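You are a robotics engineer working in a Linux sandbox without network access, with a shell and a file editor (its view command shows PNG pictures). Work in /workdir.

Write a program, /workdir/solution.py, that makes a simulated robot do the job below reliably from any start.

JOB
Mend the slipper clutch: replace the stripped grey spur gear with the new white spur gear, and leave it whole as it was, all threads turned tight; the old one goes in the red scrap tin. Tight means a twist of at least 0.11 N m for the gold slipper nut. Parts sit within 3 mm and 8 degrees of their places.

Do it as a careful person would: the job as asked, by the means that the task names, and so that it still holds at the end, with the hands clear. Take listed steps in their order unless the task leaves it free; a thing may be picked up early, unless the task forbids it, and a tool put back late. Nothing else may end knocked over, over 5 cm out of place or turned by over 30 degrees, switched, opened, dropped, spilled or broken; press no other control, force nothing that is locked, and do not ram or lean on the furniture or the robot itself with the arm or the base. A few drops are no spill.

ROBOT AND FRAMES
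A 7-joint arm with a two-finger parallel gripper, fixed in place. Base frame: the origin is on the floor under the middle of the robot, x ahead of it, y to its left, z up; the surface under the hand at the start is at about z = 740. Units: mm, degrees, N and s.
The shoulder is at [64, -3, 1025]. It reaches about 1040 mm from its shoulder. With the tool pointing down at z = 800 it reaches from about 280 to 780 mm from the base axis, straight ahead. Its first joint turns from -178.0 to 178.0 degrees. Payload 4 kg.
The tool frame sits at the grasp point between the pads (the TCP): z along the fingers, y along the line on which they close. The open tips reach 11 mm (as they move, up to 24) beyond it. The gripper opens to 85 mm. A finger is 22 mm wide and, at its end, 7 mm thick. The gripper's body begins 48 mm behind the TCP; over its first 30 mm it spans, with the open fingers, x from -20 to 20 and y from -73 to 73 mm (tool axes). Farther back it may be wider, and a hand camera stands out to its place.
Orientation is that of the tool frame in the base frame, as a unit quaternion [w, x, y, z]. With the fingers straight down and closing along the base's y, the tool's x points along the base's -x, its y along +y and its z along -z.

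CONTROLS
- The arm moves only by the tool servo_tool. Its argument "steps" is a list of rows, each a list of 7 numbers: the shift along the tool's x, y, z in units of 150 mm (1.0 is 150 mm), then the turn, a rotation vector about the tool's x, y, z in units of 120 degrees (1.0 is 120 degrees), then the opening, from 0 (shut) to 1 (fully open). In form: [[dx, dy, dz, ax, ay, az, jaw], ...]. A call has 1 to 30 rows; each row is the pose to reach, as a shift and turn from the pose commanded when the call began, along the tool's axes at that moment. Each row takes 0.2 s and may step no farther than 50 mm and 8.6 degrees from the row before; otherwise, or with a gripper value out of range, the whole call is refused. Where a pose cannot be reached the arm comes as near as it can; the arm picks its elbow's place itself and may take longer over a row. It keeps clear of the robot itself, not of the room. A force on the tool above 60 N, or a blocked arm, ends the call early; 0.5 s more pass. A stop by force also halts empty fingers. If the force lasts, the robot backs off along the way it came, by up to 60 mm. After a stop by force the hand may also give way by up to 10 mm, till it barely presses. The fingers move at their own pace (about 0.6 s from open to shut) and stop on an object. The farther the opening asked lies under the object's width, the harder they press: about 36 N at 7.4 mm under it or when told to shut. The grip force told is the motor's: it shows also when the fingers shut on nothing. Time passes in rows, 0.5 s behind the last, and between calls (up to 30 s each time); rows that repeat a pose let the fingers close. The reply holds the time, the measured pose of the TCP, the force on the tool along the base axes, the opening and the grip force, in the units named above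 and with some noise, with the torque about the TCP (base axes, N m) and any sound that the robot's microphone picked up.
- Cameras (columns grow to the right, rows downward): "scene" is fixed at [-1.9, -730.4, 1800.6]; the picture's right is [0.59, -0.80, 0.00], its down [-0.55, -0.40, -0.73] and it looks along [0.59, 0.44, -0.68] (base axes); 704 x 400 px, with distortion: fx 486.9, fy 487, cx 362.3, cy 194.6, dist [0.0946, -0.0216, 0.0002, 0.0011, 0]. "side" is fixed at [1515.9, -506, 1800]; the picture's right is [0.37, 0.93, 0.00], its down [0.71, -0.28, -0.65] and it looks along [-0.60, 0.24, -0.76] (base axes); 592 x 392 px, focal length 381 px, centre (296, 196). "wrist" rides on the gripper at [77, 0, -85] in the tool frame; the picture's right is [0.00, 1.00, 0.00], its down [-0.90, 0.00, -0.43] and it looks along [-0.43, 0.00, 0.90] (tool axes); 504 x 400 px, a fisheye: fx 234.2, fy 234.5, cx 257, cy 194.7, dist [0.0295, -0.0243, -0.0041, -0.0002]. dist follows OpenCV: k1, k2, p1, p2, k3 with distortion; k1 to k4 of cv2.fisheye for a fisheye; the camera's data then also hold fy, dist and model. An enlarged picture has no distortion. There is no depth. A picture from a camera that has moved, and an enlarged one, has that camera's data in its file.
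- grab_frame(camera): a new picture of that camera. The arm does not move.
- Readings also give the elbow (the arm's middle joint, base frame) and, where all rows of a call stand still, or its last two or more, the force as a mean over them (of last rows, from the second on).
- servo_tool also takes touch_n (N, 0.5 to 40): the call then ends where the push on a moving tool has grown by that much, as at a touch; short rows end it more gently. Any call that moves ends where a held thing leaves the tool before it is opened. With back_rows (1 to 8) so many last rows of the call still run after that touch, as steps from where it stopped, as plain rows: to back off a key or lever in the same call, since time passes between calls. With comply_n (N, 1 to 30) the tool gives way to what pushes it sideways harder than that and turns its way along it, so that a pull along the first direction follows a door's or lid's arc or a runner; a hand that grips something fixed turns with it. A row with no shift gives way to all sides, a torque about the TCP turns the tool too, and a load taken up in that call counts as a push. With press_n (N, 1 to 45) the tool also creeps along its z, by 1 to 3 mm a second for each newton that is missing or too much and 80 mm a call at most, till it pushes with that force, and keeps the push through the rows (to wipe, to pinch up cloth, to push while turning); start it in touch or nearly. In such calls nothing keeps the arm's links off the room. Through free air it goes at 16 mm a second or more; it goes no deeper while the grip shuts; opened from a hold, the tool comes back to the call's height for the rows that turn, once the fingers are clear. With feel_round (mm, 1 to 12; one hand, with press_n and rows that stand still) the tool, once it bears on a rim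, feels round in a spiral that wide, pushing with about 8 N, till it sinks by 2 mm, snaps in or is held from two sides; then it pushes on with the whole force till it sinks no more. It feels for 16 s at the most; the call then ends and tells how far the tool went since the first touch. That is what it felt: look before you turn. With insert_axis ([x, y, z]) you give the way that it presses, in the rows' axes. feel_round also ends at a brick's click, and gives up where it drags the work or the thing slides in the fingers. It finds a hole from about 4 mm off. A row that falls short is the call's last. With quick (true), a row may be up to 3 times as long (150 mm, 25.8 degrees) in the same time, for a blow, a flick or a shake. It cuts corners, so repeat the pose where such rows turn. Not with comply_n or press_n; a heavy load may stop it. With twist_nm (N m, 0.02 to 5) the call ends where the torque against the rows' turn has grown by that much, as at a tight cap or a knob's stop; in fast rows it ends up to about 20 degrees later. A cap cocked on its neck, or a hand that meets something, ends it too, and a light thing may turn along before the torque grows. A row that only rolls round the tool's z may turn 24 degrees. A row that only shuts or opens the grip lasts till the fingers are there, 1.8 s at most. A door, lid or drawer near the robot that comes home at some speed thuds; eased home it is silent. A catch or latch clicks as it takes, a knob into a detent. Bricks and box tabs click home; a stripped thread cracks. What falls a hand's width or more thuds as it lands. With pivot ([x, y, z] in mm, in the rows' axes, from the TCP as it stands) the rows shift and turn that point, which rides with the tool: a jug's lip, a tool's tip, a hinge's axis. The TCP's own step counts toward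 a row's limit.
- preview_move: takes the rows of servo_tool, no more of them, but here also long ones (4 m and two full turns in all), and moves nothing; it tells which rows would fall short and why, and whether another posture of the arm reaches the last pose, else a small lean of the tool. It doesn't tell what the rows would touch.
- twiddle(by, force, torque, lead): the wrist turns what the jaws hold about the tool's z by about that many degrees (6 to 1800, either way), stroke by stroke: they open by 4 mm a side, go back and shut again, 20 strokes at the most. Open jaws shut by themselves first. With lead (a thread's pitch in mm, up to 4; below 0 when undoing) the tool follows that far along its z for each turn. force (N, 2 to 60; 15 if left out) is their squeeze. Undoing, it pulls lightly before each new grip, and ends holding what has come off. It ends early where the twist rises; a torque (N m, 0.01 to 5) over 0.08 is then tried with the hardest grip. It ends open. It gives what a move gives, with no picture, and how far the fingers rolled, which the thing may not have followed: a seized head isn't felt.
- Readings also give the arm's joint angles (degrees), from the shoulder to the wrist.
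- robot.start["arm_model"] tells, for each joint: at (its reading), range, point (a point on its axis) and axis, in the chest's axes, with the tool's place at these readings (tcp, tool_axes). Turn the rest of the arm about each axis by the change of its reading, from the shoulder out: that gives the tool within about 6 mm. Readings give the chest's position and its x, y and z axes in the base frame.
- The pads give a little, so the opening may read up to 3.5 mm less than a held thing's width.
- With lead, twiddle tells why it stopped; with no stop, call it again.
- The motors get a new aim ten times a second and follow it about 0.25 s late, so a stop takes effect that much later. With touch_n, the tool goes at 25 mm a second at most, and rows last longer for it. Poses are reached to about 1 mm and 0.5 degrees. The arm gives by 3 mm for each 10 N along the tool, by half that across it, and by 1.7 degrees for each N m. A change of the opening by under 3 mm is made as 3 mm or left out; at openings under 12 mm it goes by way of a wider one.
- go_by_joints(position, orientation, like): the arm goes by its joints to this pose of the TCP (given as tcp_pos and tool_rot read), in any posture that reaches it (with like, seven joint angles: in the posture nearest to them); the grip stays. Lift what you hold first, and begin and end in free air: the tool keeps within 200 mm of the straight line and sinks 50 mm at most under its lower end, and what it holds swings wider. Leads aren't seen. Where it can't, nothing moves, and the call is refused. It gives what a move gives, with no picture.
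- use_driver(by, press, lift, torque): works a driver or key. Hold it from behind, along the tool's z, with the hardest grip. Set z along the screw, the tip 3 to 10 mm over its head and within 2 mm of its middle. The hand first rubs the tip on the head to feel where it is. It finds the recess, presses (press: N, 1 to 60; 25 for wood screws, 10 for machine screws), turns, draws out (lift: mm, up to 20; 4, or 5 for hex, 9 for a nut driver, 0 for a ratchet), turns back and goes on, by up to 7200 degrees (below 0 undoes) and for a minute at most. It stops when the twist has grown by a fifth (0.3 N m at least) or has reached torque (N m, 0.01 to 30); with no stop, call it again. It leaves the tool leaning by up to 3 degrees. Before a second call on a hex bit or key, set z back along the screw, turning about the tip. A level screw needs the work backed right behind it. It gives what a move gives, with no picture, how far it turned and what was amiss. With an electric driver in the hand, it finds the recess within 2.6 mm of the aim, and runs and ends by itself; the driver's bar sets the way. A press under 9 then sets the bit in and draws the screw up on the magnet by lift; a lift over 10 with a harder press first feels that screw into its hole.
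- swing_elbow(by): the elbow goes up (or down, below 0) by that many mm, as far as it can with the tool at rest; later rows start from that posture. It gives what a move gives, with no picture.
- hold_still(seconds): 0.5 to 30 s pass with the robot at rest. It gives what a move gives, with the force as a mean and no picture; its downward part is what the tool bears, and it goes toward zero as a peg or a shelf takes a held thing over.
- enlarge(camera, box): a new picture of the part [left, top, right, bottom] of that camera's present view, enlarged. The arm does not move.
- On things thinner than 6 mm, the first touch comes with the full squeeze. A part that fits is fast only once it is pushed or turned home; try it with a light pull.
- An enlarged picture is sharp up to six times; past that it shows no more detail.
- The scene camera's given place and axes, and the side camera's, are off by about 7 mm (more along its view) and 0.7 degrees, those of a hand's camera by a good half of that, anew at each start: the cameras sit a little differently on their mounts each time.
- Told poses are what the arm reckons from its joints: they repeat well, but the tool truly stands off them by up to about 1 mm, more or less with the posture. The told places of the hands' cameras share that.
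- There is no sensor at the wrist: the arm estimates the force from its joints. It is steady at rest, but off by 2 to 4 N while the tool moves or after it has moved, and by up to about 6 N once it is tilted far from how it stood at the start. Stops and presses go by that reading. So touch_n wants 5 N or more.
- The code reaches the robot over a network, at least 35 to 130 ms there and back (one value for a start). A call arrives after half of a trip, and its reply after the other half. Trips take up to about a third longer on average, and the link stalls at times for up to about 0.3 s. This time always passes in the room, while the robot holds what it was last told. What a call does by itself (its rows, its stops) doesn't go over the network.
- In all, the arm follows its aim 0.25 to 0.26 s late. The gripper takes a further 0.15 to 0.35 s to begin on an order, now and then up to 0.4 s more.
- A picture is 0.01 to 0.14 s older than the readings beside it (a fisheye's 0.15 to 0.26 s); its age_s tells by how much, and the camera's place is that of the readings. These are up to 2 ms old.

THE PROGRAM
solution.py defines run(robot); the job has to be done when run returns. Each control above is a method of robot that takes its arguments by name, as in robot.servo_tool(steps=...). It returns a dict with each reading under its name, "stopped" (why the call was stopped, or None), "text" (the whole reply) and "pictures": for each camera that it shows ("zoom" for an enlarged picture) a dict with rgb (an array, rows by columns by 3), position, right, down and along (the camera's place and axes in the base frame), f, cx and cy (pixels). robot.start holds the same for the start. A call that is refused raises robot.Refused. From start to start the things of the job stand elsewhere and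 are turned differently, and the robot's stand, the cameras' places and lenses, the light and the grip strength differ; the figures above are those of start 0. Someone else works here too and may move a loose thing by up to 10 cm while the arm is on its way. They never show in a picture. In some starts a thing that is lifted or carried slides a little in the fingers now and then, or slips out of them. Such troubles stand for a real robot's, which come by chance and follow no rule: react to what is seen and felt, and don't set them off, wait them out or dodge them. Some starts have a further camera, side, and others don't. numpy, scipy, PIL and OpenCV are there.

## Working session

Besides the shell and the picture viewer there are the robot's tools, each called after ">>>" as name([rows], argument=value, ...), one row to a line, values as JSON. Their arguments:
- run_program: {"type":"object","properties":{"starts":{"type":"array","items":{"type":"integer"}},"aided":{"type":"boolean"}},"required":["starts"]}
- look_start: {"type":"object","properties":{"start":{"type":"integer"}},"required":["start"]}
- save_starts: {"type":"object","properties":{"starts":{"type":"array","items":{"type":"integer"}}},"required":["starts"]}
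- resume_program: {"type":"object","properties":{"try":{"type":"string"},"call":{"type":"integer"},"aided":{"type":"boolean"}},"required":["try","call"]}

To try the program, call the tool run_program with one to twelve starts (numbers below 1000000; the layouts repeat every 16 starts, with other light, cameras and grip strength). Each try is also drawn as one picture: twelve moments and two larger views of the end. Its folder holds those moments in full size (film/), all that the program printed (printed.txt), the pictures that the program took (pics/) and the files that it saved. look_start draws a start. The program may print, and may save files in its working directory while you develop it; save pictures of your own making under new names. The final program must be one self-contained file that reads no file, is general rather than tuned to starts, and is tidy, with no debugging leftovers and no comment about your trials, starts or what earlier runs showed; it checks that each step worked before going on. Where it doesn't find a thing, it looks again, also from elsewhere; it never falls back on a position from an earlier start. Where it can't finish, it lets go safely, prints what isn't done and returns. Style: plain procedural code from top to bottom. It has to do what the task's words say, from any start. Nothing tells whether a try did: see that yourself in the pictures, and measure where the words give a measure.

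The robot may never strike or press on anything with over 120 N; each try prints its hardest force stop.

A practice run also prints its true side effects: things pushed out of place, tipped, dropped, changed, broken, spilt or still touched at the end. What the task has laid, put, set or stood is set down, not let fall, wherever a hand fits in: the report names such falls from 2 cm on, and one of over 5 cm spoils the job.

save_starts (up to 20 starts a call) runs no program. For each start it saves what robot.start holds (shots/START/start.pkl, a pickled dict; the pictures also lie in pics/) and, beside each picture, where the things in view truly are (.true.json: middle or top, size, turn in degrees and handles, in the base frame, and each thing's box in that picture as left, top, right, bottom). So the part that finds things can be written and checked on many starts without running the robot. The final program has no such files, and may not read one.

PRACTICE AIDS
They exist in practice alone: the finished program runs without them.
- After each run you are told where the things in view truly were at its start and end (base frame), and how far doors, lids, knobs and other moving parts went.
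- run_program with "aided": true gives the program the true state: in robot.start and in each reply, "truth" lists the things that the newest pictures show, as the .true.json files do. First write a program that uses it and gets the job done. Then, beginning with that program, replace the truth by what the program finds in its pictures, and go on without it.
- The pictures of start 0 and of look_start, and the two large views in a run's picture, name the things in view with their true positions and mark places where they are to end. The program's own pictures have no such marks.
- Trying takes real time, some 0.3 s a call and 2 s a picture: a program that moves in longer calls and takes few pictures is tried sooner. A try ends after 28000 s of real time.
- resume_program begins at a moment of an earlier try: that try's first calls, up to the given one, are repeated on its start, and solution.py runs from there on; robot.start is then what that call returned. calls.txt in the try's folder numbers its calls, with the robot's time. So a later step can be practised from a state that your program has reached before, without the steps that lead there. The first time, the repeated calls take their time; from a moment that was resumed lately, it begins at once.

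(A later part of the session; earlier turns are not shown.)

View /workdir/stages.png

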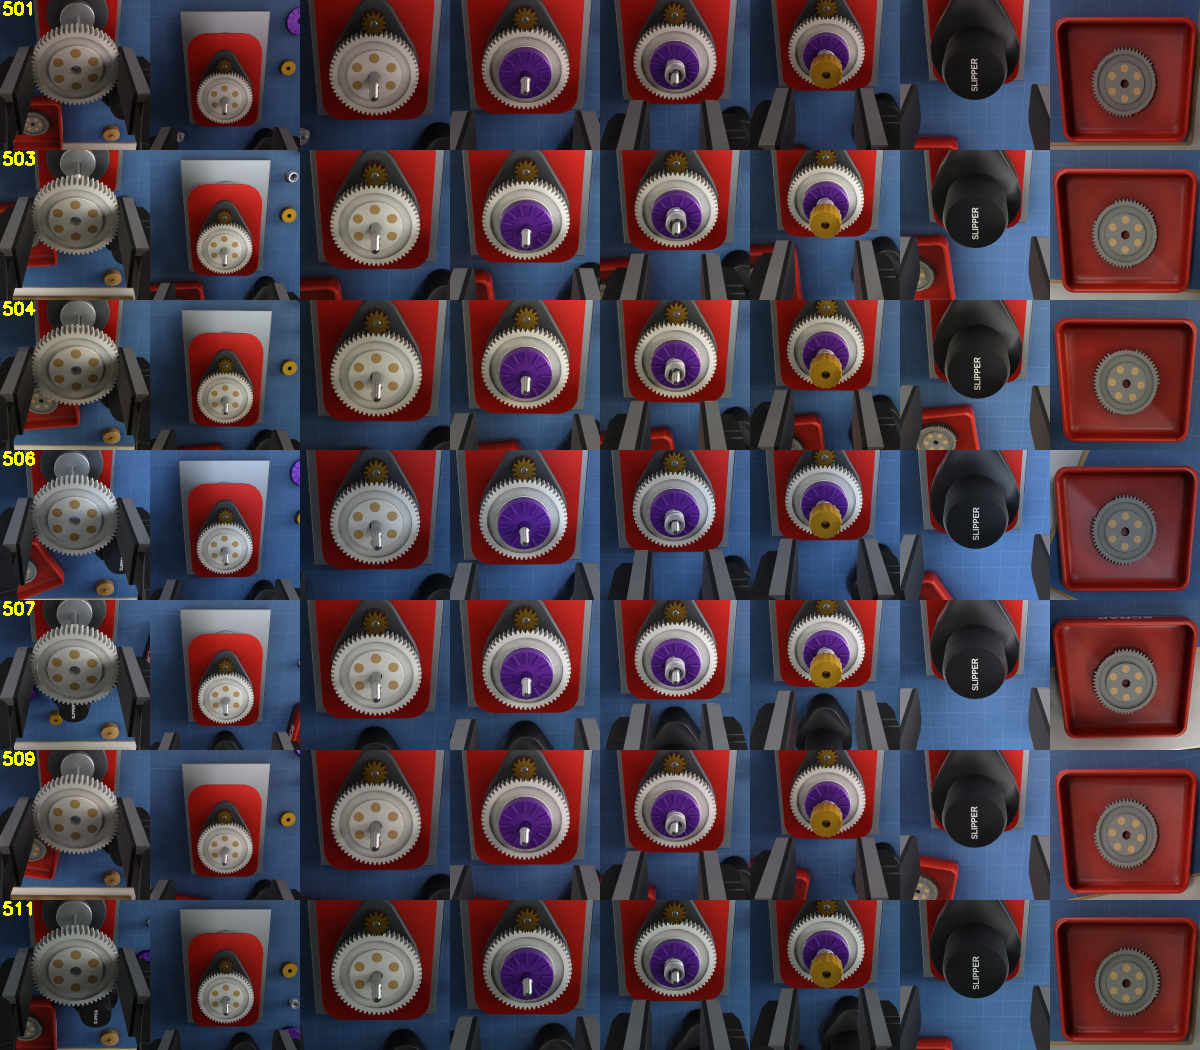

